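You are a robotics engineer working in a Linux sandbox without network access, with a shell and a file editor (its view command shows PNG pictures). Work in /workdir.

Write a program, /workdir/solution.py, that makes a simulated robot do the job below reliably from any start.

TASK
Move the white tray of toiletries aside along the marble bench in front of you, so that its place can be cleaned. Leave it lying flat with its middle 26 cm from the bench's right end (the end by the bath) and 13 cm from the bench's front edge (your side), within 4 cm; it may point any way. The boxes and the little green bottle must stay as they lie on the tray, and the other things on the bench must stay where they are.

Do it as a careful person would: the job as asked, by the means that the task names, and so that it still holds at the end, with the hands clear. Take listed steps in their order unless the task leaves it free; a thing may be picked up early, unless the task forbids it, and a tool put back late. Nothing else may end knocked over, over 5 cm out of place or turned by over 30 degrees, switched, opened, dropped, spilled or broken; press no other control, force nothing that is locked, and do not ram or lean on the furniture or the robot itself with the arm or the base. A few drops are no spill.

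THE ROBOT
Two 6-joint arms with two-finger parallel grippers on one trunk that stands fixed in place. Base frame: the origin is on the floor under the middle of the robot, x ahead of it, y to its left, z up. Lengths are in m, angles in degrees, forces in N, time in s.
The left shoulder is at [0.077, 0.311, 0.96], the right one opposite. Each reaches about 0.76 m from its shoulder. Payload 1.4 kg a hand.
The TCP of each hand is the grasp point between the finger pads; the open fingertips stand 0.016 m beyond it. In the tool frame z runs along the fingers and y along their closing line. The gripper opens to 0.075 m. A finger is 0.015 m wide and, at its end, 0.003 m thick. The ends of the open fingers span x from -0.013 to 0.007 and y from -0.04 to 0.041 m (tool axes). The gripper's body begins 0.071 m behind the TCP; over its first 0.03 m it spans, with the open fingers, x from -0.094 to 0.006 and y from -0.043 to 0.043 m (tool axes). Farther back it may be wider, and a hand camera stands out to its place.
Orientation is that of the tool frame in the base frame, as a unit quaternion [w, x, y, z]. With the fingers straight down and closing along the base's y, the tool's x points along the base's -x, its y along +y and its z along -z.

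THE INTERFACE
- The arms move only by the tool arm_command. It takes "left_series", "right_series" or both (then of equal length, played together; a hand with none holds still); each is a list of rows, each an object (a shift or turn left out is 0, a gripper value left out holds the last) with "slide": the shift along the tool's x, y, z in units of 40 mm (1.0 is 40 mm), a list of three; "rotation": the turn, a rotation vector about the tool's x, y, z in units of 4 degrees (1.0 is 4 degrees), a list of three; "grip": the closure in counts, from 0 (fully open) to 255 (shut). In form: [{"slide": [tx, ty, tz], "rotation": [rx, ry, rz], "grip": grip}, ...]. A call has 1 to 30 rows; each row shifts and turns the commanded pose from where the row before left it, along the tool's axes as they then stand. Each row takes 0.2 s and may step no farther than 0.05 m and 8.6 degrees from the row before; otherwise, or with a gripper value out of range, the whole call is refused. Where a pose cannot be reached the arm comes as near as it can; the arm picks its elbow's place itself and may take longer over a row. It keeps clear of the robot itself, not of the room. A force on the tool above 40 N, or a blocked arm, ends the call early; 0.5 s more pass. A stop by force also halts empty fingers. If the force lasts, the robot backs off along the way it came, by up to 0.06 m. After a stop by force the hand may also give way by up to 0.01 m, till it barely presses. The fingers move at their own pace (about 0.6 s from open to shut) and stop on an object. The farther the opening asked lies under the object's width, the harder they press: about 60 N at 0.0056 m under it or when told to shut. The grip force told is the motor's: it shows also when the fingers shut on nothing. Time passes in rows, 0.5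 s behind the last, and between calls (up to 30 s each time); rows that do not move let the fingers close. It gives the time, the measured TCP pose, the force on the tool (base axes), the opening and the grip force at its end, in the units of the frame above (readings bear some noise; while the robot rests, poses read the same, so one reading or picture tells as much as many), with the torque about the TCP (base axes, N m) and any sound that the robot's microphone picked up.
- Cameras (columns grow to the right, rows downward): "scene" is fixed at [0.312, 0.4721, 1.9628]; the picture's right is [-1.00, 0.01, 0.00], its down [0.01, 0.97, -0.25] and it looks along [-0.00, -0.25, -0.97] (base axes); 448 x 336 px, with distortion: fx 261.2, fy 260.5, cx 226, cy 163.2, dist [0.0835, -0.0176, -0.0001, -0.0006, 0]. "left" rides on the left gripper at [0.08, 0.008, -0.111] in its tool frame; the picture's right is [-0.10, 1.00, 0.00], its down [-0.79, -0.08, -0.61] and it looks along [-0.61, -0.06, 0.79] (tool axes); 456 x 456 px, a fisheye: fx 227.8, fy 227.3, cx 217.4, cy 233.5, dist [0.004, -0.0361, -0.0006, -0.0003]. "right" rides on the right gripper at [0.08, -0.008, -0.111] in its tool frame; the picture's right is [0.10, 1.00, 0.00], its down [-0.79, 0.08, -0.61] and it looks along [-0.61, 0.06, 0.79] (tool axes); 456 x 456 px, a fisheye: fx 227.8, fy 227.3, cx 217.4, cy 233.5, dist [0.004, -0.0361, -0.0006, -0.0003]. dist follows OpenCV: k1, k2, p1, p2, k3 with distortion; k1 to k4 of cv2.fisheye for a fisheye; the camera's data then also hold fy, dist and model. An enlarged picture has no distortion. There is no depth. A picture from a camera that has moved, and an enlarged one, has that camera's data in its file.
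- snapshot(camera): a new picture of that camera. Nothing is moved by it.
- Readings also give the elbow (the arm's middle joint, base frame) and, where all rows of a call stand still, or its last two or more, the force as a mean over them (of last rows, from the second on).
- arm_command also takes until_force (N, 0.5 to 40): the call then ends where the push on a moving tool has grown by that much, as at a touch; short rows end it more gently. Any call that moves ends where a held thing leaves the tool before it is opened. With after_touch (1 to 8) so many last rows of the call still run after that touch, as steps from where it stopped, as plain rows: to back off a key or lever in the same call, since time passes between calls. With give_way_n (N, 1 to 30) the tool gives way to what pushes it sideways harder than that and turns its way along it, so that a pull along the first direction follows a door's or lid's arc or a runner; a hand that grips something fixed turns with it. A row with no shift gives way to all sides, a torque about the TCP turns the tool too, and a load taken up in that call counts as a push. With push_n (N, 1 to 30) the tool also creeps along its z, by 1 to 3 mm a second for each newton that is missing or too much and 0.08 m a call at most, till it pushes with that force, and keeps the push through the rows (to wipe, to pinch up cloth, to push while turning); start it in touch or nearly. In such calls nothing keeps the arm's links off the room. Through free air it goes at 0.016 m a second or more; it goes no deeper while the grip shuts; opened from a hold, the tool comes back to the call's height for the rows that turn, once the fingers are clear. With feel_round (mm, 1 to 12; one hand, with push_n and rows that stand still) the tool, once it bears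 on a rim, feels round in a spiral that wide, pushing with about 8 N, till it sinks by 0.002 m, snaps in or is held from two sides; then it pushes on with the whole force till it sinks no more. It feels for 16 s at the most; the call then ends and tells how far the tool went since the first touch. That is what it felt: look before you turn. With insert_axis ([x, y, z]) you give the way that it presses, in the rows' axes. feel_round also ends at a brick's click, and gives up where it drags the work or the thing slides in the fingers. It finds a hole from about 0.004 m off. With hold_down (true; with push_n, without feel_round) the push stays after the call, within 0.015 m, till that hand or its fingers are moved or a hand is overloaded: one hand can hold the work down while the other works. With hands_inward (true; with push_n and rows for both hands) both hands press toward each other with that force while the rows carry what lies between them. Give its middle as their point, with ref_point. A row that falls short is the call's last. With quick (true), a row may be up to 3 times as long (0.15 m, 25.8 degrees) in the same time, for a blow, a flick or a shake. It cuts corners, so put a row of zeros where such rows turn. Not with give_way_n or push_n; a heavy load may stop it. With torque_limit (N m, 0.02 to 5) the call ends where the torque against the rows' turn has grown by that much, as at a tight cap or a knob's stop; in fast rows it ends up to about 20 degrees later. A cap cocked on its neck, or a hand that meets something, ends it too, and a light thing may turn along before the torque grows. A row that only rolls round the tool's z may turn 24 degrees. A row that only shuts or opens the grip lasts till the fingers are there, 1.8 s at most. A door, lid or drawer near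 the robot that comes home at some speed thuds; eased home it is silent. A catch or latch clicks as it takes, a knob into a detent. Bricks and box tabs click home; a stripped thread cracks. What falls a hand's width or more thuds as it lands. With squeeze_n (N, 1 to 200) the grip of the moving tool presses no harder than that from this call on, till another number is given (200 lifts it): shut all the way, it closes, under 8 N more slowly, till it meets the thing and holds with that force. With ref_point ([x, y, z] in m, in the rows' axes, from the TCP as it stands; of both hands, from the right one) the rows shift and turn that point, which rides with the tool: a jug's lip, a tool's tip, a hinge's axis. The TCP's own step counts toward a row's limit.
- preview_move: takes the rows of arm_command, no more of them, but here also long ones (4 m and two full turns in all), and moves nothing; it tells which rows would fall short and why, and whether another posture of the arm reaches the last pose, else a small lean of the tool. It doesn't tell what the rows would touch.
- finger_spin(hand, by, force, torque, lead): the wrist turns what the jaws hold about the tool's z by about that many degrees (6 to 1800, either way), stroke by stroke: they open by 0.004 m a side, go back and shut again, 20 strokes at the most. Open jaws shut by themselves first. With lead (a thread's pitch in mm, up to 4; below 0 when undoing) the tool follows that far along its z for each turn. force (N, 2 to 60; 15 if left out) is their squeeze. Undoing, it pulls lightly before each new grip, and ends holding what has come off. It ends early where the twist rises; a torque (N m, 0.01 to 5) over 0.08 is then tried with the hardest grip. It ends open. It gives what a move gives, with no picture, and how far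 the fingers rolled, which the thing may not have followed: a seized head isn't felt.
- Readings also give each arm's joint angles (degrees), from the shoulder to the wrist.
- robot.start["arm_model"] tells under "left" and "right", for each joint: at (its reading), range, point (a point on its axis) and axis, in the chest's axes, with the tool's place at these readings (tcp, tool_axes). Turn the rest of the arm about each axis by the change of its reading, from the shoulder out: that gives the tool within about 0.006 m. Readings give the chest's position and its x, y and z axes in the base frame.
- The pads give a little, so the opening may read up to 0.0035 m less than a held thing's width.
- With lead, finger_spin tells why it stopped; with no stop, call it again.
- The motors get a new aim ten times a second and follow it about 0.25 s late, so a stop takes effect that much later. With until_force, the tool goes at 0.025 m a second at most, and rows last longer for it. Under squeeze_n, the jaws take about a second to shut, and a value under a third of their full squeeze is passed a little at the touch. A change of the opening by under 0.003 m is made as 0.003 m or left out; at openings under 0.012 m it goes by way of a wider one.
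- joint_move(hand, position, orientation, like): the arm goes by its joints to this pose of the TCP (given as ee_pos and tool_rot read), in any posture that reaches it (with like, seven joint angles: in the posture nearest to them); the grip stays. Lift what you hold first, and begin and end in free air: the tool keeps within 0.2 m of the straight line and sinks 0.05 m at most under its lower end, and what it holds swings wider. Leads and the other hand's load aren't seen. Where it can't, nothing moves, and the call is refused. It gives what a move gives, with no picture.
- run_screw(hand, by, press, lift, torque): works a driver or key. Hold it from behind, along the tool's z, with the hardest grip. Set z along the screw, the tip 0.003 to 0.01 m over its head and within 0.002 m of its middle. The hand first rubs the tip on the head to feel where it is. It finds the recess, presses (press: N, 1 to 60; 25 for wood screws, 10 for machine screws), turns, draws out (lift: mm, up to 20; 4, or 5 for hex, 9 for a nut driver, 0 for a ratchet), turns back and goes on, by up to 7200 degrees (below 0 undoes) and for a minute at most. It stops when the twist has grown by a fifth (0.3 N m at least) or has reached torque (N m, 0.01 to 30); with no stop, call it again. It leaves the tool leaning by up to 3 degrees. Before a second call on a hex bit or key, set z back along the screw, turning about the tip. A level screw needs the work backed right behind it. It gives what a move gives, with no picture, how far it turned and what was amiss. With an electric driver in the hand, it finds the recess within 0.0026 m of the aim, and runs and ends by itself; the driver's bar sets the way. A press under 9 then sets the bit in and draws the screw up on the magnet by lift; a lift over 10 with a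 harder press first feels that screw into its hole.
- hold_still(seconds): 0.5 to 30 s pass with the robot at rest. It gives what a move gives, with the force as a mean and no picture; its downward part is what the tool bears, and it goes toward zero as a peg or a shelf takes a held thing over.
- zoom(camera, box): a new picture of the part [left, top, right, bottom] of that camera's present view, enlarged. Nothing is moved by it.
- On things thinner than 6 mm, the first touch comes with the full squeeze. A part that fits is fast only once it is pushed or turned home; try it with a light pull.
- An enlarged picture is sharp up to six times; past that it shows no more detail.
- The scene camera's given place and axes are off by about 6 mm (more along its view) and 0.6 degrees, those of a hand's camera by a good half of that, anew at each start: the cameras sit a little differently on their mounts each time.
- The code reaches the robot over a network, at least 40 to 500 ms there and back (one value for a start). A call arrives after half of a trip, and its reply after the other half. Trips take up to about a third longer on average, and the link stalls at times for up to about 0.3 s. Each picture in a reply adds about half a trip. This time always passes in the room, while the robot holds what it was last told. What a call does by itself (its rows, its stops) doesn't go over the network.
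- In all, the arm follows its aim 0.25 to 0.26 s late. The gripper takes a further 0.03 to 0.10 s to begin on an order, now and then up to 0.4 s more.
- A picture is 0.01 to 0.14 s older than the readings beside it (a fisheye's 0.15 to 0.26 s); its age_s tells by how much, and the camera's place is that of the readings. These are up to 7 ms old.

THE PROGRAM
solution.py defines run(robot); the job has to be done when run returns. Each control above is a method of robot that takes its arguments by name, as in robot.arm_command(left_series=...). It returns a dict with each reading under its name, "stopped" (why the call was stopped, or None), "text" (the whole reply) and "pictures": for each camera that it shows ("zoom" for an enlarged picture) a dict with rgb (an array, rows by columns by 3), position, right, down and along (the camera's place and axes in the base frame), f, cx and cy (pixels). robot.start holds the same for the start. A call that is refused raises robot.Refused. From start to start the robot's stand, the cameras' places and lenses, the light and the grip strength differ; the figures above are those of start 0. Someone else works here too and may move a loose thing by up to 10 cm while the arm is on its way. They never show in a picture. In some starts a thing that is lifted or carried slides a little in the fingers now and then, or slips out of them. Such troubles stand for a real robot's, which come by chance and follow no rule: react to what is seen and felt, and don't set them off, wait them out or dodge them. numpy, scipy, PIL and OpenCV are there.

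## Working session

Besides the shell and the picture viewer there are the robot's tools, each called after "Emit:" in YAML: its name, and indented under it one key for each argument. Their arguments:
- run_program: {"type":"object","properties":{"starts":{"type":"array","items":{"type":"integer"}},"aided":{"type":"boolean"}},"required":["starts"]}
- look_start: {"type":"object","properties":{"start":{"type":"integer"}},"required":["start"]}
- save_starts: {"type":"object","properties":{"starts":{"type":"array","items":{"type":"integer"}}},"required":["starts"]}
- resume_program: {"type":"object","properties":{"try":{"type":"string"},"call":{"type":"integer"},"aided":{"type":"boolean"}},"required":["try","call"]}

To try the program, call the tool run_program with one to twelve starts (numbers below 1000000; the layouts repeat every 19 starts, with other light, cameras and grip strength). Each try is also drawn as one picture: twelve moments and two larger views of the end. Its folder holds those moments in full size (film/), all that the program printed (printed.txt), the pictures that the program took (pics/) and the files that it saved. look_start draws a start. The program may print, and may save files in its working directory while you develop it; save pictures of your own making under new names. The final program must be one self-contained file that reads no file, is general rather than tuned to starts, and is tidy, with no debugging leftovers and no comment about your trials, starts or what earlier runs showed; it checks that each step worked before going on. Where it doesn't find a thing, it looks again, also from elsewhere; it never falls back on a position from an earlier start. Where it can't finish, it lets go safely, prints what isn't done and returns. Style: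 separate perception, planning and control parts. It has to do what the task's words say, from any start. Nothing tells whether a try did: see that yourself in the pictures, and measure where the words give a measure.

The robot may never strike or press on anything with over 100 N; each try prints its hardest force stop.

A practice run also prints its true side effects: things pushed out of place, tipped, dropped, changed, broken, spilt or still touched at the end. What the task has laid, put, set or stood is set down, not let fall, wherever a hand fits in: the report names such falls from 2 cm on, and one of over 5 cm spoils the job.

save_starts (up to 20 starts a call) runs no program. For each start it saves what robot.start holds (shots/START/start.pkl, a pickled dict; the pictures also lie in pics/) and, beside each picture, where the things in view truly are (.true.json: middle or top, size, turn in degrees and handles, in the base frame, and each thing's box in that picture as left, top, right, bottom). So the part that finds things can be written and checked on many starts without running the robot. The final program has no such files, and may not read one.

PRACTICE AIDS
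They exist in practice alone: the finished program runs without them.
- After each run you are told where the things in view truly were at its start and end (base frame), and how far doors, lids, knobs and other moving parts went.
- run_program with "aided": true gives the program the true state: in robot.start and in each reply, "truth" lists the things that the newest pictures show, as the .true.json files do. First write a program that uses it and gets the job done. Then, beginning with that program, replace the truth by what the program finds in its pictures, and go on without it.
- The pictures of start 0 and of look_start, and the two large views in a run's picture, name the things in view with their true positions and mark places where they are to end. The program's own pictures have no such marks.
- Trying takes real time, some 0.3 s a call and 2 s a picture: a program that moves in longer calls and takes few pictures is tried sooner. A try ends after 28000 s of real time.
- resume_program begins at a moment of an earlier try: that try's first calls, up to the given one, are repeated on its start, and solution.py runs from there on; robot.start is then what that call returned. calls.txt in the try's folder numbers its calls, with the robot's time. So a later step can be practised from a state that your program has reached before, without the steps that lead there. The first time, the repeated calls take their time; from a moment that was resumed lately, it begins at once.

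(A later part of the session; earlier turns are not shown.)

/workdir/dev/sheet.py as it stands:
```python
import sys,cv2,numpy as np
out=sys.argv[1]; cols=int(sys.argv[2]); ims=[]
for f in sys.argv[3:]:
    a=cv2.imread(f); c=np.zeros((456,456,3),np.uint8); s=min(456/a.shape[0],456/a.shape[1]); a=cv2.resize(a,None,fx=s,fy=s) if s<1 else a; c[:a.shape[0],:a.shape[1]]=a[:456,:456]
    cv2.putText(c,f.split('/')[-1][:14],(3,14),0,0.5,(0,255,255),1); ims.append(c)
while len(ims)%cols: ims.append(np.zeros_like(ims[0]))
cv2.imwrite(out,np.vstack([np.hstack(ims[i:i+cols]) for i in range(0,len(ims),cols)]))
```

Emit:
run_program:
  starts: [5]
  aided: true

```text
start 5: the program ran to its end; ended at 30 s after 32 calls; force stops 0; side effects: none; picture: runs/005_start5/film.png
truly, at the start (base frame, m): amenity tray middle [0.52, 0.15, 0.808], turned -90.0 degrees; front strip top [0.528, 0.172, 0.8], turned -90.0 degrees; comb box flap middle [0.462, 0.26, 0.806], turned to 62.0 degrees (shut 0.0, open 88.0); comb box middle [0.47, 0.161, 0.808], turned -86.0 degrees; dental kit box middle [0.508, 0.169, 0.813], turned -86.0 degrees; shampoo miniature middle [0.565, 0.266, 0.813], turned -90.0 degrees; empty soap box middle [0.687, -0.125, 0.808], turned -87.0 degrees; empty soap box flap middle [0.685, -0.092, 0.804], turned to 62.0 degrees (shut 0.0, open 88.0); lid middle [0.587, 0.266, 0.813], turned -90.0 degrees; shower cap box middle [0.571, 0.17, 0.811], turned -95.0 degrees; soap box middle [0.57, 0.226, 0.811], turned -95.0 degrees
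truly, at the end (base frame, m): amenity tray middle [0.533, -0.123, 0.808], turned -87.0 degrees; front strip top [0.528, 0.172, 0.8], turned -90.0 degrees; dental kit box middle [0.519, -0.105, 0.813], turned -83.0 degrees; comb box middle [0.482, -0.115, 0.808], turned -83.0 degrees; shower cap box middle [0.582, -0.101, 0.811], turned -92.0 degrees; tumbler middle [0.745, -0.23, 0.846], turned -90.0 degrees; empty soap box middle [0.687, -0.125, 0.808], turned -87.0 degrees; soap box middle [0.579, -0.045, 0.811], turned -92.0 degrees; empty soap box flap middle [0.685, -0.092, 0.804], turned to 62.0 degrees (shut 0.0, open 88.0); measuring jug middle [0.776, -0.33, 0.873], turned 180.0 degrees; comb box flap middle [0.47, -0.016, 0.806], turned to 62.0 degrees (shut 0.0, open 88.0); soap wrapper middle [0.784, -0.169, 0.807], its own corners [[0.755, -0.145, 0.8], [0.754, -0.193, 0.8], [0.814, -0.194, 0.8], [0.815, -0.146, 0.8]], 70% lying open; shower cap box middle [0.755, -0.115, 0.808], turned -94.0 degrees; shampoo miniature middle [0.571, -0.006, 0.813], turned -92.0 degrees; toilet roll on the holder middle [0.523, -0.27, 0.604], turned -90.0 degrees; lid middle [0.594, -0.006, 0.813], turned -92.0 degrees
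truly, parts that move: comb box flap turns from 0 (shut) to 88 (open) degrees: 62 at the start, 62 to 62 on the way, 62 at the end; empty soap box flap turns from 0 (shut) to 88 (open) degrees: 62 at the start, 62 to 62 on the way, 62 at the end; shower cap box flap turns from 0 (shut) to 88 (open) degrees: 0 at the start, 0 to 0 on the way, 0 at the end
 0.0 None 6.8 []
   tray [('ameni', [0.52, 0.15, 0.808], -90.0, 0, [0.8, 0.816]), ('shamp', [0.565, 0.266, 0.813], -90.0, 90, [0.802, 0.825])]
push [0.5193, 0.0065, 0.819] [-5.6, -2.9, 0.9] None 9.7 : [0.2442, -0.1831, 1.134] | right joints allow a turn about the tool's z of: [80.0, -160.0] | chest position: [0.0002, -0.0002, 0.9598] | chest axes: [[1.0, 0.0, 0.0], [0.0, 1.0, 0.0], [0.0, 0.0, 1.0]]
push [0.5224, 0.0084, 0.8178] [-8.7, -5.8, 5.6] None 12.3 : [0.247, -0.1801, 1.13] | right joints allow a turn about the tool's z of: [80.0, -150.0] | chest position: [-0.0, -0.0002, 0.9598] | chest axes: [[1.0, 0.0, 0.0002], [0.0, 1.0, 0.0], [-0.0002, 0.0, 1.0]]
push [0.5226, 0.0084, 0.8176] [-8.8, -4.9, 6.2] None 14.9 : [0.2481, -0.18, 1.1281] | right joints allow a turn about the tool's z of: [80.0, -150.0] | chest position: [-0.0, -0.0002, 0.9598] | chest axes: [[1.0, 0.0, 0.0002], [0.0, 1.0, 0.0001], [-0.0002, -0.0001, 1.0]]
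   tray [('ameni', [0.52, 0.15, 0.808], -90.0, 0, [0.8, 0.816]), ('shamp', [0.565, 0.266, 0.813], -90.0, 90, [0.802, 0.825])]
go [0.5226 0.0084 0.8206] err [ 0.  -0.1 -2.4] [-0.4825  0.6881  0.056 ] F [3.2, 4.0, 7.0] w 0.04 0.5 None 16.0 []
still [0.5224, 0.0083, 0.8178] [-1.9, -0.1, 7.7] w 0.04 0.0 17.0
   tray [('ameni', [0.52, 0.15, 0.808], -90.0, 0, [0.8, 0.816]), ('shamp', [0.565, 0.266, 0.813], -90.0, 90, [0.802, 0.825])]
still [0.53, 0.0138, 0.8181] [-2.1, -2.0, 3.1] w 0.004 58.1 19.1
   tray [('ameni', [0.522, 0.158, 0.81], -89.0, 1, [0.8, 0.82]), ('shamp', [0.564, 0.281, 0.814], -93.0, 90, [0.8, 0.828])]
go [ 0.535  -0.1262  0.8181] err [ 4.3 14.4 -3.7] [ 3.14  -0.802  0.229] F [2.3, 3.8, -0.8] w 0.004 58.1 None 22.5 []
   tray [('ameni', [0.529, 0.033, 0.808], -88.0, 0, [0.8, 0.816]), ('shamp', [0.569, 0.15, 0.814], -92.0, 90, [0.801, 0.826])]
go [ 0.54   -0.2662  0.8181] err [2.7 0.9 8.6] [ 0.3036 -0.8648  0.5378] F [1.5, 1.6, -2.5] w 0.004 58.5 None 26.0 []
   tray [('ameni', [0.532, -0.123, 0.814], -87.0, 2, [0.799, 0.828]), ('shamp', [0.572, 0.002, 0.814], -92.0, 90, [0.8, 0.828])]
still [0.5388, -0.2789, 0.8226] [0.1, 1.3, -1.3] w 0.0341 0.1 28.0
   tray [('ameni', [0.533, -0.123, 0.808], -87.0, 0, [0.8, 0.816]), ('shamp', [0.571, -0.006, 0.813], -92.0, 90, [0.801, 0.826])]
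go [ 0.5388 -0.2789  0.9026] err [-2.6 -3.7 -7. ] [-1.121   1.3332 -0.1502] F [-3.9, 1.9, -2.8] w 0.0341 0.1 None 29.6 []
   tray [('ameni', [0.533, -0.123, 0.808], -87.0, 0, [0.8, 0.816]), ('shamp', [0.571, -0.006, 0.813], -92.0, 90, [0.801, 0.826])]
```

```bash
cd /workdir; d=$(ls -d runs/*start5 | tail -1); cat $d/printed.txt; cd $d/pics; python3 ../../../dev/sheet.py ../../../dev/t.png 3 $(ls 0*_zoom.png | sort | sed -n '3,8p')
```

```text
go [ 0.38 -0.08  0.96] err [ 0.6 -1.7 -2.2] [-0.2489  0.6514  0.111 ] F [1.0, -1.3, 0.2] w 0.075 0.1 None 1.6 []
still [0.3805, -0.0817, 0.9578] [2.2, 1.5, 0.6] w 0.075 0.1 2.6
go [ 0.5   -0.009  0.91 ] err [-1.6  2.1  8.9] [ 0.7064 -1.0349 -0.095 ] F [-9.0, -4.7, -1.0] w 0.075 0.1 None 4.2 []
still [0.4985, -0.0069, 0.919] [-5.8, -3.1, -1.3] w 0.075 0.0 5.2
   tray [('ameni', [0.52, 0.15, 0.808], -90.0, 0, [0.8, 0.816]), ('shamp', [0.565, 0.266, 0.813], -90.0, 90, [0.802, 0.825])]
go [0.505  0.0003 0.8451] err [3.1    0.1243 3.4045] [-0.1184 -0.0261 -0.06  ] F [0.0, 0.2, 1.9] w 0.04 0.0 None 6.8 []
   tray [('ameni', [0.52, 0.15, 0.808], -90.0, 0, [0.8, 0.816]), ('shamp', [0.565, 0.266, 0.813], -90.0, 90, [0.802, 0.825])]
push [0.5193, 0.0065, 0.819] [-5.6, -2.9, 0.9] None 9.7 : [0.2442, -0.1831, 1.134] | right joints allow a turn about the tool's z of: [80.0, -160.0] | chest position: [0.0002, -0.0002, 0.9598] | chest axes: [[1.0, 0.0, 0.0], [0.0, 1.0, 0.0], [0.0, 0.0, 1.0]]
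push [0.5224, 0.0084, 0.8178] [-8.7, -5.8, 5.6] None 12.3 : [0.247, -0.1801, 1.13] | right joints allow a turn about the tool's z of: [80.0, -150.0] | chest position: [-0.0, -0.0002, 0.9598] | chest axes: [[1.0, 0.0, 0.0002], [0.0, 1.0, 0.0], [-0.0002, 0.0, 1.0]]
push [0.5226, 0.0084, 0.8176] [-8.8, -4.9, 6.2] None 14.9 : [0.2481, -0.18, 1.1281] | right joints allow a turn about the tool's z of: [80.0, -150.0] | chest position: [-0.0, -0.0002, 0.9598] | chest axes: [[1.0, 0.0, 0.0002], [0.0, 1.0, 0.0001], [-0.0002, -0.0001, 1.0]]
   tray [('ameni', [0.52, 0.15, 0.808], -90.0, 0, [0.8, 0.816]), ('shamp', [0.565, 0.266, 0.813], -90.0, 90, [0.802, 0.825])]
go [0.5226 0.0084 0.8206] err [ 0.  -0.1 -2.4] [-0.4825  0.6881  0.056 ] F [3.2, 4.0, 7.0] w 0.04 0.5 None 16.0 []
still [0.5224, 0.0083, 0.8178] [-1.9, -0.1, 7.7] w 0.04 0.0 17.0
   tray [('ameni', [0.52, 0.15, 0.808], -90.0, 0, [0.8, 0.816]), ('shamp', [0.565, 0.266, 0.813], -90.0, 90, [0.802, 0.825])]
still [0.53, 0.0138, 0.8181] [-2.1, -2.0, 3.1] w 0.004 58.1 19.1
   tray [('ameni', [0.522, 0.158, 0.81], -89.0, 1, [0.8, 0.82]), ('shamp', [0.564, 0.281, 0.814], -93.0, 90, [0.8, 0.828])]
go [ 0.535  -0.1262  0.8181] err [ 4.3 14.4 -3.7] [ 3.14  -0.802  0.229] F [2.3, 3.8, -0.8] w 0.004 58.1 None 22.5 []
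   tray [('ameni', [0.529, 0.033, 0.808], -88.0, 0, [0.8, 0.816]), ('shamp', [0.569, 0.15, 0.814], -92.0, 90, [0.801, 0.826])]
go [ 0.54   -0.2662  0.8181] err [2.7 0.9 8.6] [ 0.3036 -0.8648  0.5378] F [1.5, 1.6, -2.5] w 0.004 58.5 None 26.0 []
   tray [('ameni', [0.532, -0.123, 0.814], -87.0, 2, [0.799, 0.828]), ('shamp', [0.572, 0.002, 0.814], -92.0, 90, [0.8, 0.828])]
still [0.5388, -0.2789, 0.8226] [0.1, 1.3, -1.3] w 0.0341 0.1 28.0
   tray [('ameni', [0.533, -0.123, 0.808], -87.0, 0, [0.8, 0.816]), ('shamp', [0.571, -0.006, 0.813], -92.0, 90, [0.801, 0.826])]
go [ 0.5388 -0.2789  0.9026] err [-2.6 -3.7 -7. ] [-1.121   1.3332 -0.1502] F [-3.9, 1.9, -2.8] w 0.0341 0.1 None 29.6 []
   tray [('ameni', [0.533, -0.123, 0.808], -87.0, 0, [0.8, 0.816]), ('shamp', [0.571, -0.006, 0.813], -92.0, 90, [0.801, 0.826])]
```

View /workdir/dev/t.png

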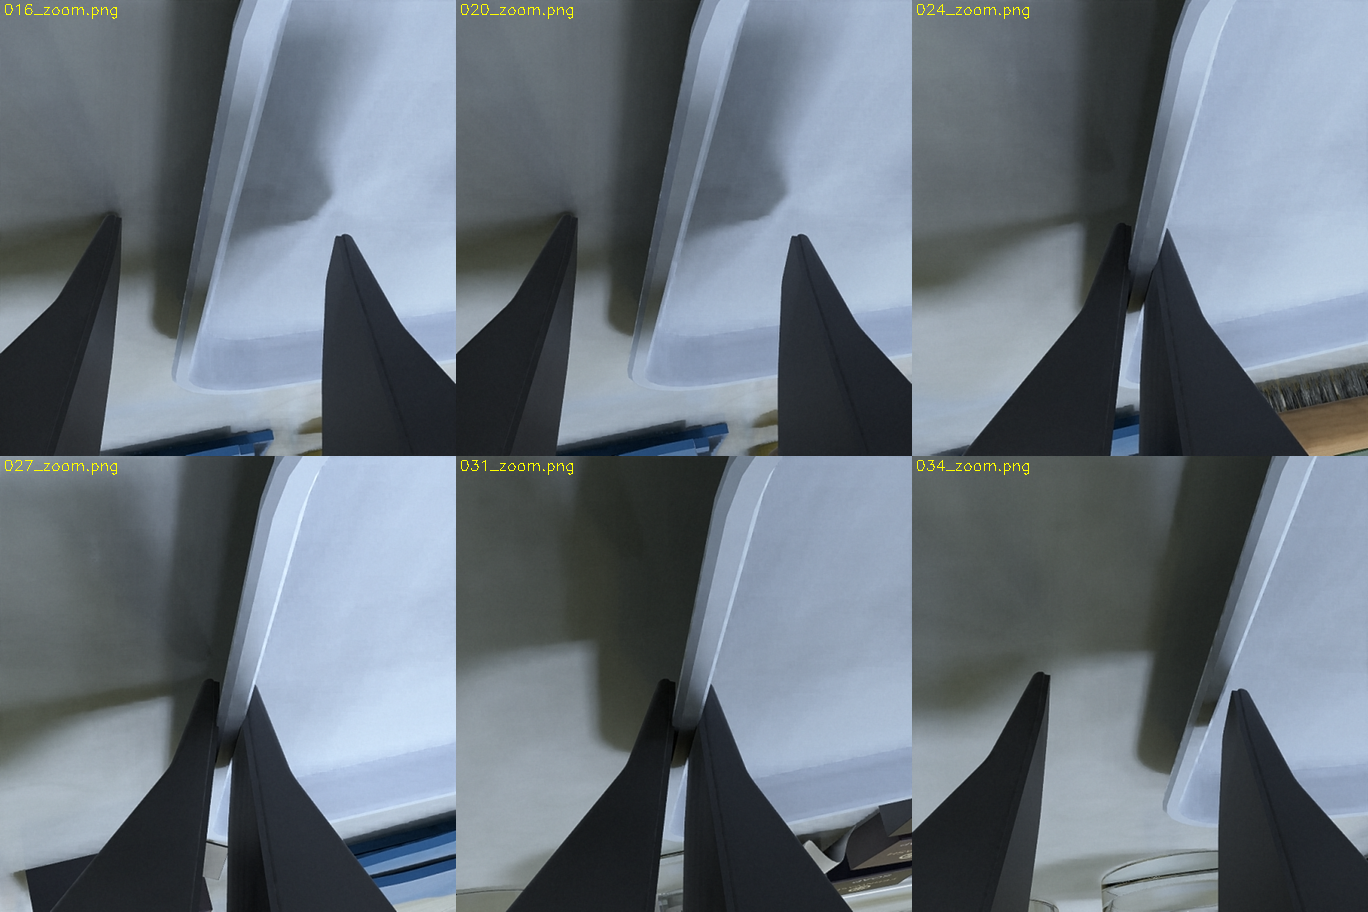

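```bash
cd /workdir; cat > solution.py <<'E'
import numpy as np, pickle
from scipy.spatial.transform import Rotation as Rot
np.set_printoptions(precision=4,suppress=True,linewidth=150)
def pose(r,h):
    q=r[h+'_tool_rot']; return np.array(r[h+'_ee_pos']),Rot.from_quat([q[1],q[2],q[3],q[0]])
def rows(p0,R0,p1,R1,step=0.03,grip=None):
    n=int(max(1,np.ceil(np.linalg.norm(p1-p0)/step),np.ceil(np.degrees((R0.inv()*R1).magnitude())/7)))
    rv=(R0.inv()*R1).as_rotvec()/n; out=[]; R=R0
    for i in range(n):
        d={'slide':list(R.inv().apply((p1-p0)/n)/0.04),'rotation':list(np.degrees(rv)/4)}
        if grip is not None: d['grip']=grip
        out.append(d); R=R*Rot.from_rotvec(rv)
    return out
DOWN=Rot.from_matrix([[-1,0,0],[0,1,0],[0,0,-1]])
def lean(a,b,yaw=0): return Rot.from_euler('z',yaw,degrees=True)*Rot.from_euler('x',b,degrees=True)*Rot.from_euler('y',-a,degrees=True)*DOWN
def run(robot):
    log=[]; S={'r':robot.start}; S['cmd']=pose(robot.start,'right')
    def thing(r,n='amenity tray'):
        t=[t for t in r['truth'] if t['name']==n]
        return t[0] if t else None
    def rep(tag,r):
        S['r']=r
        print(tag,r['right_ee_pos'],'F',r['right_ft_force'],'w',r['right_width'],r['right_grip_force'],r['stopped'] or '',r['t'],[l for l in r['text'].split('\n') if 'reach' in l or 'sound' in l] or '')
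    def go(tgt,R1,step=0.03,grip=None,**k):
        p,R=S['cmd']; tgt=np.array(tgt)
        r=robot.arm_command(right_series=rows(p,R,tgt,R1,step,grip),**k); S['cmd']=(tgt,R1)
        rep('go err %s'%np.round((np.array(r['right_ee_pos'])-tgt)*1000,1),r)
    def look(tag,cam='right',box=None):
        z=robot.snapshot(camera=cam) if box is None else robot.zoom(camera=cam,box=box)
        log.append((tag,z,S['r'])); t=thing(z); b=thing(z,'shampoo miniature')
        if t:
            rel=None if b is None else np.round(Rot.from_euler('z',-t['yaw']-90,degrees=True).apply(np.array(b['centre'])-t['centre'])[:2]*1000,1)
            print('   ',tag,t['centre'],t['yaw'],t['foot_top_z'],'bottle',rel)
        return t
    def rim(t):
        g=np.array(t['centre'])+Rot.from_euler('z',t['yaw']+90,degrees=True).apply([0,-0.138,0]); g[2]=0.82
        return g,lean(32,15,t['yaw']+90)
    def grip(w): return int(np.clip(round(255*(1-w/0.075)),0,255))
    t=thing(robot.start); fs=thing(robot.start,'front strip')['top']
    goal=np.array([fs[0]+0.002,fs[1]-0.302,0])
    g,R=rim(t)
    go([0.36,-0.10,0.97],R)
    go(g+[-0.05,-0.03,0.10],R); robot.arm_command(right_series=[{}])
    t=look('hover'); look('hover_scene','scene')
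    for k in range(3):
        g,R=rim(t); ax=R.apply([0,0,1])
        go(g-ax*0.035,R,grip=grip(0.036)); rep('still',robot.arm_command(right_series=[{}]))
        t2=look('pre')
        if np.linalg.norm(np.array(t2['centre'])-t['centre'])<0.005: break
        print('MOVED'); t=t2; g,R=rim(t); go(g+[-0.05,-0.03,0.10],R); look('hover')
    rep('push',robot.arm_command(right_series=[{}]*16,push_n=2)); look('down')
    rep('narrow',robot.arm_command(right_series=[{'grip':grip(w)} for w in np.arange(0.033,0.011,-0.003)]+[{}]*6,push_n=2))
    look('narrow')
    rep('pinch',robot.arm_command(right_series=[{'grip':255}]*3,squeeze_n=10)); t=look('pinch')
    d=goal-t['centre']; d[2]=0
    for k in range(2):
        go(S['cmd'][0]+d/2,R,step=0.01,push_n=2); look('drag')
    rep('open',robot.arm_command(right_series=[{'grip':grip(0.02)}]*3)); look('open')
    p,_=pose(S['r'],'right'); S['cmd']=(p,R)
    go(p+[0,0,0.05],R); go(p+[-0.08,0.03,0.13],R,grip=0); robot.arm_command(right_series=[{}]); look('end'); look('end_scene','scene')
    pickle.dump(log,open('log.pkl','wb'))
E
```

```text
(no output)
```

Emit:
run_program:
  starts: [0,1,2,3]
  aided: true

```text
start 0: the program ran to its end; ended at 32 s after 25 calls; force stops 0; side effects: none; picture: runs/006_start0/film.png
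truly, at the start (base frame, m): amenity tray middle [0.47, 0.15, 0.808], turned -90.0 degrees; front strip top [0.478, 0.172, 0.8], turned -90.0 degrees; comb box flap middle [0.412, 0.26, 0.806], turned to 62.0 degrees (shut 0.0, open 88.0); shampoo miniature middle [0.515, 0.267, 0.813], turned -90.0 degrees; comb box middle [0.42, 0.161, 0.808], turned -86.0 degrees; dental kit box middle [0.458, 0.169, 0.813], turned -86.0 degrees; empty soap box middle [0.637, -0.125, 0.808], turned -87.0 degrees; lid middle [0.537, 0.266, 0.813], turned -90.0 degrees; empty soap box flap middle [0.635, -0.092, 0.804], turned to 62.0 degrees (shut 0.0, open 88.0); soap box middle [0.52, 0.226, 0.811], turned -95.0 degrees; shower cap box middle [0.521, 0.17, 0.811], turned -95.0 degrees; tumbler middle [0.695, -0.23, 0.846], turned -90.0 degrees; shower cap box middle [0.705, -0.115, 0.808], turned -94.0 degrees; shower cap box flap middle [0.707, -0.088, 0.808], turned to 0.0 degrees (shut 0.0, open 88.0)
truly, at the end (base frame, m): amenity tray middle [0.521, -0.108, 0.808], turned -87.0 degrees; front strip top [0.478, 0.172, 0.8], turned -90.0 degrees; comb box middle [0.471, -0.101, 0.808], turned -83.0 degrees; dental kit box middle [0.508, -0.091, 0.813], turned -82.0 degrees; shower cap box middle [0.571, -0.085, 0.811], turned -92.0 degrees; comb box flap middle [0.458, -0.002, 0.806], turned to 62.0 degrees (shut 0.0, open 88.0); empty soap box middle [0.642, -0.128, 0.808], turned -86.0 degrees; soap box middle [0.567, -0.029, 0.811], turned -92.0 degrees; empty soap box flap middle [0.639, -0.095, 0.804], turned to 62.0 degrees (shut 0.0, open 88.0); tumbler middle [0.695, -0.23, 0.846], turned -90.0 degrees; shampoo miniature middle [0.559, 0.011, 0.814], turned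 -89.0 degrees; toilet roll on the holder middle [0.473, -0.27, 0.604], turned -90.0 degrees; lid middle [0.582, 0.012, 0.813], turned -89.0 degrees; shower cap box middle [0.705, -0.115, 0.808], turned -94.0 degrees; measuring jug middle [0.726, -0.33, 0.873], turned 180.0 degrees; soap wrapper middle [0.734, -0.169, 0.807], its own corners [[0.705, -0.144, 0.8], [0.704, -0.193, 0.8], [0.764, -0.194, 0.8], [0.765, -0.146, 0.8]], 70% lying open
truly, parts that move: comb box flap turns from 0 (shut) to 88 (open) degrees: 62 at the start, 62 to 62 on the way, 62 at the end; empty soap box flap turns from 0 (shut) to 88 (open) degrees: 62 at the start, 62 to 62 on the way, 62 at the end; shower cap box flap turns from 0 (shut) to 88 (open) degrees: 0 at the start, 0 to 0 on the way, 0 at the end
go err [ 0.3 -2.  -0.7] [0.3603, -0.102, 0.9693] F [0.9, 0.5, -1.1] w 0.075 0.0  1.9 
go err [-4.4 -4.3  1.7] [0.4156, -0.0223, 0.9217] F [-5.4, -5.2, -1.2] w 0.075 0.1  3.4 
    hover [0.47, 0.15, 0.808] -90.0 [0.8, 0.816] bottle [ 45. 117.]
    hover_scene [0.47, 0.15, 0.808] -90.0 [0.8, 0.816] bottle [ 45. 117.]
go err [-3.8 -2.9  3.2] [0.4477, 0.0014, 0.8519] F [-5.0, -4.8, 1.0] w 0.036 0.0  6.2 
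still [0.4476, 0.0015, 0.8519] F [-3.5, -3.5, 0.7] w 0.036 0.1  7.1 
    pre [0.47, 0.15, 0.808] -90.0 [0.8, 0.816] bottle [ 45. 117.]
push [0.4636, 0.0105, 0.8264] F [-5.9, -2.6, 1.3] w 0.036 0.0  11.3 
    down [0.47, 0.15, 0.808] -90.0 [0.8, 0.816] bottle [ 45. 117.]
narrow [0.4752, 0.015, 0.8154] F [-5.3, -4.3, 2.4] w 0.0126 0.0  15.1 
    narrow [0.472, 0.155, 0.808] -89.0 [0.8, 0.816] bottle [ 45.  115.2]
pinch [0.4774, 0.0164, 0.8161] F [-3.8, -2.1, 2.2] w 0.0048 10.4  17.1 
    pinch [0.473, 0.161, 0.808] -89.0 [0.8, 0.817] bottle [ 45.  115.2]
go err [ 56.2  39.5 -35.7] [0.5112, -0.1017, 0.813] F [3.4, 3.9, 3.4] w 0.0042 7.1  21.2 
    drag [0.504, 0.043, 0.808] -87.0 [0.8, 0.816] bottle [ 45.1 115.8]
go err [ 75.   39.5 -36.6] [0.5335, -0.2472, 0.8121] F [-3.7, 5.2, 6.5] w 0.0042 7.5  25.2 
    drag [0.524, -0.104, 0.808] -86.0 [0.8, 0.816] bottle None
open [0.5331, -0.2421, 0.8141] F [-1.7, 4.4, 8.1] w 0.0198 0.1  27.0 
    open [0.524, -0.104, 0.808] -86.0 [0.8, 0.816] bottle [ 43.1 115.3]
go err [-34.6 -18.6 -44.6] [0.4985, -0.2607, 0.8195] F [1.5, 1.8, -3.2] w 0.0204 0.2  28.4 
go err [-25.6 -26.5 -37.4] [0.4275, -0.2386, 0.9067] F [5.2, -0.2, -1.2] w 0.0747 0.2  29.9 
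    end [0.521, -0.108, 0.808] -87.0 [0.8, 0.816] bottle [ 44.2 116.8]
    end_scene [0.521, -0.108, 0.808] -87.0 [0.8, 0.816] bottle [ 44.2 116.8]

start 1: the program ran to its end; ended at 27 s after 25 calls; force stops 0; side effects: none; picture: runs/006_start1/film.png
truly, at the start (base frame, m): amenity tray middle [0.47, 0.1, 0.808], turned -90.0 degrees; front strip top [0.478, 0.122, 0.8], turned -90.0 degrees; comb box flap middle [0.412, 0.21, 0.806], turned to 62.0 degrees (shut 0.0, open 88.0); dental kit box flap middle [0.45, 0.214, 0.813], turned to 0.0 degrees (shut 0.0, open 88.0); empty soap box middle [0.637, -0.175, 0.808], turned -87.0 degrees; empty soap box flap middle [0.635, -0.142, 0.804], turned to 62.0 degrees (shut 0.0, open 88.0); shampoo miniature middle [0.515, 0.217, 0.813], turned -90.0 degrees; comb box middle [0.42, 0.111, 0.808], turned -86.0 degrees; lid middle [0.537, 0.216, 0.813], turned -90.0 degrees; dental kit box middle [0.458, 0.119, 0.813], turned -86.0 degrees; tumbler middle [0.695, -0.28, 0.846], turned -90.0 degrees; soap box middle [0.52, 0.176, 0.811], turned -95.0 degrees; shower cap box middle [0.705, -0.165, 0.808], turned -94.0 degrees; toilet roll on the holder middle [0.473, -0.32, 0.604], turned -90.0 degrees; shower cap box middle [0.521, 0.12, 0.811], turned -95.0 degrees; shower cap box flap middle [0.707, -0.138, 0.808], turned to 0.0 degrees (shut 0.0, open 88.0)
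truly, at the end (base frame, m): amenity tray middle [0.514, -0.152, 0.808], turned -90.0 degrees; front strip top [0.478, 0.122, 0.8], turned -90.0 degrees; comb box middle [0.463, -0.142, 0.808], turned -85.0 degrees; dental kit box middle [0.501, -0.133, 0.813], turned -85.0 degrees; shower cap box middle [0.564, -0.131, 0.811], turned -94.0 degrees; empty soap box middle [0.637, -0.175, 0.808], turned -87.0 degrees; comb box flap middle [0.455, -0.042, 0.806], turned to 62.0 degrees (shut 0.0, open 88.0); soap box middle [0.562, -0.075, 0.811], turned -94.0 degrees; dental kit box flap middle [0.492, -0.038, 0.813], turned to 0.0 degrees (shut 0.0, open 88.0); tumbler middle [0.695, -0.28, 0.846], turned -90.0 degrees; shampoo miniature middle [0.557, -0.033, 0.814], turned -91.0 degrees; lid middle [0.58, -0.033, 0.813], turned -91.0 degrees; toilet roll on the holder middle [0.473, -0.32, 0.604], turned -90.0 degrees; shower cap box middle [0.705, -0.165, 0.808], turned -94.0 degrees; soap wrapper middle [0.734, -0.219, 0.807], its own corners [[0.705, -0.194, 0.8], [0.704, -0.243, 0.8], [0.764, -0.244, 0.8], [0.765, -0.196, 0.8]], 70% lying open; shower cap box flap middle [0.707, -0.138, 0.808], turned to 0.0 degrees (shut 0.0, open 88.0)
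truly, parts that move: comb box flap turns from 0 (shut) to 88 (open) degrees: 62 at the start, 62 to 62 on the way, 62 at the end; dental kit box flap turns from 0 (shut) to 88 (open) degrees: 0 at the start, 0 to 0 on the way, 0 at the end; empty soap box flap turns from 0 (shut) to 88 (open) degrees: 62 at the start, 62 to 62 on the way, 62 at the end; shower cap box flap turns from 0 (shut) to 88 (open) degrees: 0 at the start, 0 to 0 on the way, 0 at the end
go err [ 0.2 -0.1 -1. ] [0.3602, -0.1001, 0.969] F [6.3, 2.8, 2.3] w 0.075 0.1  1.6 
go err [-4.  -0.4  0.4] [0.416, -0.0684, 0.9204] F [-3.4, -1.3, 1.4] w 0.075 0.0  2.7 
    hover [0.47, 0.1, 0.808] -90.0 [0.8, 0.816] bottle [ 45. 117.]
    hover_scene [0.47, 0.1, 0.808] -90.0 [0.8, 0.816] bottle [ 45. 117.]
go err [-3.4 -1.1  1.6] [0.4481, -0.0468, 0.8503] F [-4.2, -3.8, 0.9] w 0.036 0.1  4.8 
still [0.4482, -0.0469, 0.8504] F [-4.2, -1.5, 1.1] w 0.036 0.1  5.6 
    pre [0.47, 0.1, 0.808] -90.0 [0.8, 0.816] bottle [ 45. 117.]
push [0.4621, -0.0409, 0.8288] F [-4.4, -2.6, 1.8] w 0.036 0.1  9.4 
    down [0.47, 0.1, 0.808] -90.0 [0.8, 0.816] bottle [ 45. 117.]
narrow [0.4687, -0.0378, 0.8236] F [-6.3, -3.0, 5.2] w 0.0123 0.5  12.8 
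    narrow [0.47, 0.1, 0.808] -90.0 [0.8, 0.816] bottle [ 45. 117.]
pinch [0.4728, -0.0332, 0.8242] F [-2.2, -1.6, 2.7] w 0.0054 10.5  14.8 
    pinch [0.473, 0.103, 0.808] -90.0 [0.8, 0.816] bottle [ 43. 116.]
go err [ 50.2  34.5 -26.8] [0.5052, -0.1527, 0.8219] F [3.6, 4.1, 3.7] w 0.0045 5.8  18.4 
    drag [0.503, -0.011, 0.808] -89.0 [0.8, 0.816] bottle [ 45.  115.2]
go err [ 60.9  33.3 -28.5] [0.5194, -0.2954, 0.8202] F [-2.7, 3.1, 6.2] w 0.0045 6.7  22.1 
    drag [0.516, -0.15, 0.808] -88.0 [0.8, 0.816] bottle [ 45.1 117.5]
open [0.5192, -0.2911, 0.822] F [-3.9, 4.7, 6.7] w 0.0198 0.1  23.5 
    open [0.516, -0.149, 0.808] -88.0 [0.8, 0.816] bottle [ 45.1 116.5]
go err [-26.3 -15.4 -41.8] [0.4929, -0.3065, 0.8302] F [-0.8, 2.0, -2.4] w 0.0204 0.1  24.5 
go err [-17.5 -21.8 -32.6] [0.4217, -0.2829, 0.9194] F [4.1, -0.7, 0.6] w 0.075 0.0  25.9 
    end [0.514, -0.152, 0.808] -90.0 [0.8, 0.816] bottle [ 43. 119.]
    end_scene [0.514, -0.152, 0.808] -90.0 [0.8, 0.816] bottle [ 43. 119.]

start 2: the program ran to its end; ended at 35 s after 25 calls; force stops 0; side effects: none; picture: runs/006_start2/film.png
truly, at the start (base frame, m): amenity tray middle [0.52, 0.15, 0.808], turned -90.0 degrees; front strip top [0.528, 0.172, 0.8], turned -90.0 degrees; comb box flap middle [0.462, 0.26, 0.806], turned to 62.0 degrees (shut 0.0, open 88.0); comb box middle [0.47, 0.161, 0.808], turned -86.0 degrees; shampoo miniature middle [0.565, 0.266, 0.813], turned -90.0 degrees; dental kit box middle [0.508, 0.169, 0.813], turned -86.0 degrees; lid middle [0.587, 0.266, 0.813], turned -90.0 degrees; empty soap box middle [0.687, -0.125, 0.808], turned -87.0 degrees; empty soap box flap middle [0.685, -0.092, 0.804], turned to 62.0 degrees (shut 0.0, open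 88.0); soap box middle [0.57, 0.226, 0.811], turned -95.0 degrees; shower cap box middle [0.571, 0.17, 0.811], turned -95.0 degrees
truly, at the end (base frame, m): amenity tray middle [0.564, -0.097, 0.808], turned -88.0 degrees; front strip top [0.528, 0.172, 0.8], turned -90.0 degrees; comb box middle [0.513, -0.086, 0.808], turned -84.0 degrees; dental kit box middle [0.551, -0.077, 0.813], turned -84.0 degrees; shower cap box middle [0.614, -0.074, 0.811], turned -93.0 degrees; empty soap box middle [0.689, -0.126, 0.808], turned -86.0 degrees; comb box flap middle [0.503, 0.013, 0.806], turned to 62.0 degrees (shut 0.0, open 88.0); soap box middle [0.611, -0.018, 0.811], turned -93.0 degrees; empty soap box flap middle [0.687, -0.093, 0.804], turned to 62.0 degrees (shut 0.0, open 88.0); tumbler middle [0.745, -0.23, 0.846], turned -90.0 degrees; soap box flap middle [0.613, 0.009, 0.811], turned to 0.0 degrees (shut 0.0, open 88.0); shampoo miniature middle [0.605, 0.023, 0.814], turned -90.0 degrees; toilet roll on the holder middle [0.523, -0.27, 0.604], turned -90.0 degrees; lid middle [0.628, 0.023, 0.813], turned -90.0 degrees; shower cap box middle [0.755, -0.115, 0.808], turned -94.0 degrees; soap wrapper middle [0.784, -0.169, 0.807], its own corners [[0.755, -0.145, 0.8], [0.754, -0.193, 0.8], [0.814, -0.194, 0.8], [0.815, -0.146, 0.8]], 70% lying open
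truly, parts that move: comb box flap turns from 0 (shut) to 88 (open) degrees: 62 at the start, 62 to 62 on the way, 62 at the end; empty soap box flap turns from 0 (shut) to 88 (open) degrees: 62 at the start, 62 to 62 on the way, 62 at the end; shower cap box flap turns from 0 (shut) to 88 (open) degrees: 0 at the start, 0 to 0 on the way, 0 at the end; soap box flap turns from 0 (shut) to 88 (open) degrees: 0 at the start, 0 to 0 on the way, 0 at the end
go err [-0.5 -0.1 -0.9] [0.3595, -0.1001, 0.9691] F [5.2, 2.3, 2.6] w 0.075 0.0  1.9 
go err [ 1.5 -3.2  2.9] [0.4715, -0.0212, 0.9229] F [-6.8, -4.3, -0.8] w 0.075 0.0  3.7 
    hover [0.52, 0.15, 0.808] -90.0 [0.8, 0.816] bottle [ 45. 116.]
    hover_scene [0.52, 0.15, 0.808] -90.0 [0.8, 0.816] bottle [ 45. 116.]
go err [-1.3 -2.4  4.2] [0.5002, 0.0019, 0.8529] F [-7.1, -5.1, -0.6] w 0.036 0.1  7.1 
still [0.5002, 0.0019, 0.8529] F [-4.7, -3.7, 0.3] w 0.036 0.1  8.1 
    pre [0.52, 0.15, 0.808] -90.0 [0.8, 0.816] bottle [ 45. 116.]
push [0.5185, 0.0105, 0.8283] F [-4.4, -2.4, 4.0] w 0.036 0.1  12.6 
    down [0.52, 0.15, 0.808] -90.0 [0.8, 0.816] bottle [ 45. 116.]
narrow [0.5231, 0.0133, 0.8254] F [-7.4, -5.7, 5.2] w 0.0123 0.1  16.6 
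    narrow [0.52, 0.149, 0.808] -90.0 [0.8, 0.816] bottle [ 45. 117.]
pinch [0.5268, 0.0166, 0.8255] F [-3.7, -1.7, 2.6] w 0.0049 12.5  19.2 
    pinch [0.521, 0.15, 0.808] -90.0 [0.8, 0.816] bottle [ 44. 117.]
go err [ 58.2  46.2 -25.2] [0.5642, -0.0895, 0.8235] F [2.3, 5.2, 5.3] w 0.0043 8.8  23.5 
    drag [0.551, 0.049, 0.808] -87.0 [0.8, 0.816] bottle [ 44.2 116.8]
go err [ 74.8  46.3 -27.8] [0.5853, -0.2294, 0.8209] F [-0.1, 3.6, 6.7] w 0.0043 9.2  27.8 
    drag [0.57, -0.088, 0.808] -86.0 [0.8, 0.816] bottle None
open [0.5848, -0.2239, 0.8232] F [0.7, 4.1, 6.6] w 0.0197 0.1  29.8 
    open [0.57, -0.087, 0.808] -86.0 [0.8, 0.816] bottle None
go err [-27.4 -23.4 -47.4] [0.5574, -0.2473, 0.8258] F [-0.5, 2.0, -2.7] w 0.0204 0.4  31.5 
go err [-28.1 -32.7 -46.1] [0.4767, -0.2266, 0.9071] F [5.1, -0.8, -0.6] w 0.0748 0.1  33.1 
    end [0.564, -0.097, 0.808] -88.0 [0.8, 0.816] bottle [ 45.2 118.5]
    end_scene [0.564, -0.097, 0.808] -88.0 [0.8, 0.816] bottle [ 45.2 118.5]

start 3: the program ran to its end; ended at 37 s after 25 calls; force stops 0; side effects: none; picture: runs/006_start3/film.png
truly, at the start (base frame, m): amenity tray middle [0.47, 0.15, 0.808], turned -90.0 degrees; front strip top [0.478, 0.172, 0.8], turned -90.0 degrees; comb box flap middle [0.412, 0.26, 0.806], turned to 62.0 degrees (shut 0.0, open 88.0); dental kit box flap middle [0.45, 0.264, 0.813], turned to 0.0 degrees (shut 0.0, open 88.0); comb box middle [0.42, 0.161, 0.808], turned -86.0 degrees; dental kit box middle [0.458, 0.169, 0.813], turned -86.0 degrees; empty soap box middle [0.637, -0.125, 0.808], turned -87.0 degrees; empty soap box flap middle [0.635, -0.092, 0.804], turned to 62.0 degrees (shut 0.0, open 88.0); shampoo miniature middle [0.515, 0.267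, 0.813], turned -90.0 degrees; lid middle [0.537, 0.266, 0.813], turned -90.0 degrees; shower cap box middle [0.521, 0.17, 0.811], turned -95.0 degrees; soap box middle [0.52, 0.226, 0.811], turned -95.0 degrees; tumbler middle [0.695, -0.23, 0.846], turned -90.0 degrees; shower cap box middle [0.705, -0.115, 0.808], turned -94.0 degrees; shower cap box flap middle [0.707, -0.088, 0.808], turned to 0.0 degrees (shut 0.0, open 88.0); toilet roll on the holder middle [0.473, -0.27, 0.604], turned -90.0 degrees
truly, at the end (base frame, m): amenity tray middle [0.512, -0.11, 0.808], turned -88.0 degrees; front strip top [0.478, 0.172, 0.8], turned -90.0 degrees; comb box middle [0.462, -0.101, 0.808], turned -83.0 degrees; dental kit box middle [0.5, -0.092, 0.813], turned -83.0 degrees; shower cap box middle [0.563, -0.088, 0.811], turned -92.0 degrees; empty soap box middle [0.639, -0.126, 0.808], turned -84.0 degrees; comb box flap middle [0.451, -0.002, 0.806], turned to 62.0 degrees (shut 0.0, open 88.0); soap box middle [0.559, -0.032, 0.811], turned -92.0 degrees; dental kit box flap middle [0.488, 0.003, 0.813], turned to 0.0 degrees (shut 0.0, open 88.0); empty soap box flap middle [0.636, -0.094, 0.804], turned to 62.0 degrees (shut 0.0, open 88.0); tumbler middle [0.695, -0.23, 0.846], turned -90.0 degrees; shampoo miniature middle [0.552, 0.012, 0.814], turned -90.0 degrees; lid middle [0.575, 0.012, 0.813], turned -90.0 degrees; toilet roll on the holder middle [0.473, -0.27, 0.604], turned -90.0 degrees; shower cap box middle [0.705, -0.115, 0.808], turned -94.0 degrees; measuring jug middle [0.726, -0.33, 0.873], turned 180.0 degrees
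truly, parts that move: comb box flap turns from 0 (shut) to 88 (open) degrees: 62 at the start, 62 to 62 on the way, 62 at the end; dental kit box flap turns from 0 (shut) to 88 (open) degrees: 0 at the start, 0 to 0 on the way, 0 at the end; empty soap box flap turns from 0 (shut) to 88 (open) degrees: 62 at the start, 62 to 62 on the way, 62 at the end; shower cap box flap turns from 0 (shut) to 88 (open) degrees: 0 at the start, 0 to 0 on the way, 0 at the end
go err [-0.3 -0.5 -0.8] [0.3597, -0.1005, 0.9692] F [4.6, 1.3, 2.0] w 0.075 0.1  1.9 
go err [-4.4 -3.5 -1.6] [0.4156, -0.0215, 0.9184] F [-5.4, -5.6, -1.2] w 0.075 0.0  3.6 
    hover [0.47, 0.15, 0.808] -90.0 [0.8, 0.816] bottle [ 45. 117.]
    hover_scene [0.47, 0.15, 0.808] -90.0 [0.8, 0.816] bottle [ 45. 117.]
go err [-4.2 -2.3  2. ] [0.4473, 0.002, 0.8507] F [-6.0, -3.3, 0.9] w 0.0359 0.0  7.2 
still [0.4475, 0.0021, 0.8509] F [-4.2, -2.2, 0.8] w 0.0359 0.0  8.3 
    pre [0.47, 0.15, 0.808] -90.0 [0.8, 0.816] bottle [ 45. 117.]
push [0.4645, 0.0091, 0.8253] F [-4.3, -2.9, 0.6] w 0.0359 0.0  13.0 
    down [0.47, 0.15, 0.808] -90.0 [0.8, 0.816] bottle [ 45. 117.]
narrow [0.4764, 0.0132, 0.8119] F [-6.0, -3.4, 1.0] w 0.0124 0.1  17.2 
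    narrow [0.471, 0.156, 0.808] -90.0 [0.8, 0.816] bottle [ 43. 116.]
pinch [0.479, 0.0153, 0.8131] F [-1.5, -1.1, 2.1] w 0.0055 12.3  19.6 
    pinch [0.472, 0.16, 0.808] -88.0 [0.8, 0.817] bottle [ 45.  114.5]
go err [ 56.4  38.  -37.7] [0.5119, -0.1027, 0.811] F [4.7, 5.4, 1.9] w 0.0046 8.2  24.1 
    drag [0.495, 0.043, 0.808] -85.0 [0.8, 0.816] bottle [ 44.2 114.6]
go err [ 76.6  40.1 -37.4] [0.5361, -0.2456, 0.8113] F [-2.5, 3.2, 5.9] w 0.005 10.7  28.6 
    drag [0.52, -0.102, 0.808] -84.0 [0.8, 0.816] bottle None
open [0.5354, -0.2428, 0.8124] F [-2.2, 2.9, 7.2] w 0.0195 0.1  30.9 
    open [0.52, -0.102, 0.808] -84.0 [0.8, 0.816] bottle None
go err [-34.5 -17.8 -41.8] [0.5009, -0.2606, 0.8206] F [1.7, 1.3, -3.4] w 0.0202 0.5  32.7 
go err [-24.7 -24.2 -36.2] [0.4307, -0.237, 0.9062] F [4.7, -0.7, -0.9] w 0.0745 0.1  34.4 
    end [0.512, -0.11, 0.808] -88.0 [0.8, 0.816] bottle [ 44.2 120.5]
    end_scene [0.512, -0.11, 0.808] -88.0 [0.8, 0.816] bottle [ 44.2 120.5]
```

```bash
cd /workdir; cat > dev/cam.py <<'E'
import numpy as np, cv2, pickle, json
def project(pic,P):
    d=np.asarray(P,float)-pic['position']
    x=d@pic['right']; y=d@pic['down']; z=d@pic['along']
    k=pic.get('dist'); fy=pic.get('fy',pic['f'])
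    if pic.get('model')=='fisheye':
        r=np.hypot(x,y)+1e-12; th=np.arctan2(r,z); t2=th*th
        s=th*(1+t2*(k[0]+t2*(k[1]+t2*(k[2]+t2*k[3]))))/r; u=x*s; v=y*s
    else:
        u=x/z; v=y/z
        if k is not None:
            r2=u*u+v*v; s=1+r2*(k[0]+r2*(k[1]+r2*k[4]))
            u,v=u*s+2*k[2]*u*v+k[3]*(r2+2*u*u),v*s+k[2]*(r2+2*v*v)+2*k[3]*u*v
    return np.stack([pic['f']*u+pic['cx'],fy*v+pic['cy']],-1)
def top(pic,x0,x1,y0,y1,z,res):
    X,Y=np.meshgrid(np.arange(x1,x0,-res),np.arange(y1,y0,-res),indexing='ij')
    uv=project(pic,np.stack([X,Y,np.full_like(X,z)],-1)).astype(np.float32)
    return cv2.remap(pic['rgb'],uv[...,0],uv[...,1],cv2.INTER_CUBIC)
def start(i): return pickle.load(open(f'/workdir/shots/{i}/start.pkl','rb'))
def truth(i,n): return [t for t in json.load(open(f'/workdir/shots/{i}/pics/000_scene.true.json'))['things'] if t['name']==n][0]
def blue(im):
    f=np.log(im.astype(np.float32)+8); return f[...,2]-0.5*(f[...,0]+f[...,1])
E
cat > dev/v.py <<'E'
import sys; sys.path.insert(0,'dev')
from cam import *
rows=[]
for i in (0,2,5,7,8,11,12,13,14,16):
    s=start(i); c=truth(i,'amenity tray')['centre']
    im=top(s['pictures']['scene'],c[0]-0.2,c[0]+0.25,c[1]-0.65,c[1]+0.25,0.8,0.0022)
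    b=blue(cv2.GaussianBlur(im,(0,0),1.5)); m=np.median(b[120:150,200:280])
    g=cv2.cvtColor(np.clip(100+(b-m)*900,0,255).astype(np.uint8),cv2.COLOR_GRAY2RGB)
    rows.append(np.hstack([cv2.putText(im,str(i),(3,15),0,0.6,(255,255,0),2),g]))
cv2.imwrite('dev/t.png',np.hstack([np.vstack(rows[:5]),np.vstack(rows[5:])])[...,::-1])
E
python3 dev/v.py
```

```text
(no output)
```

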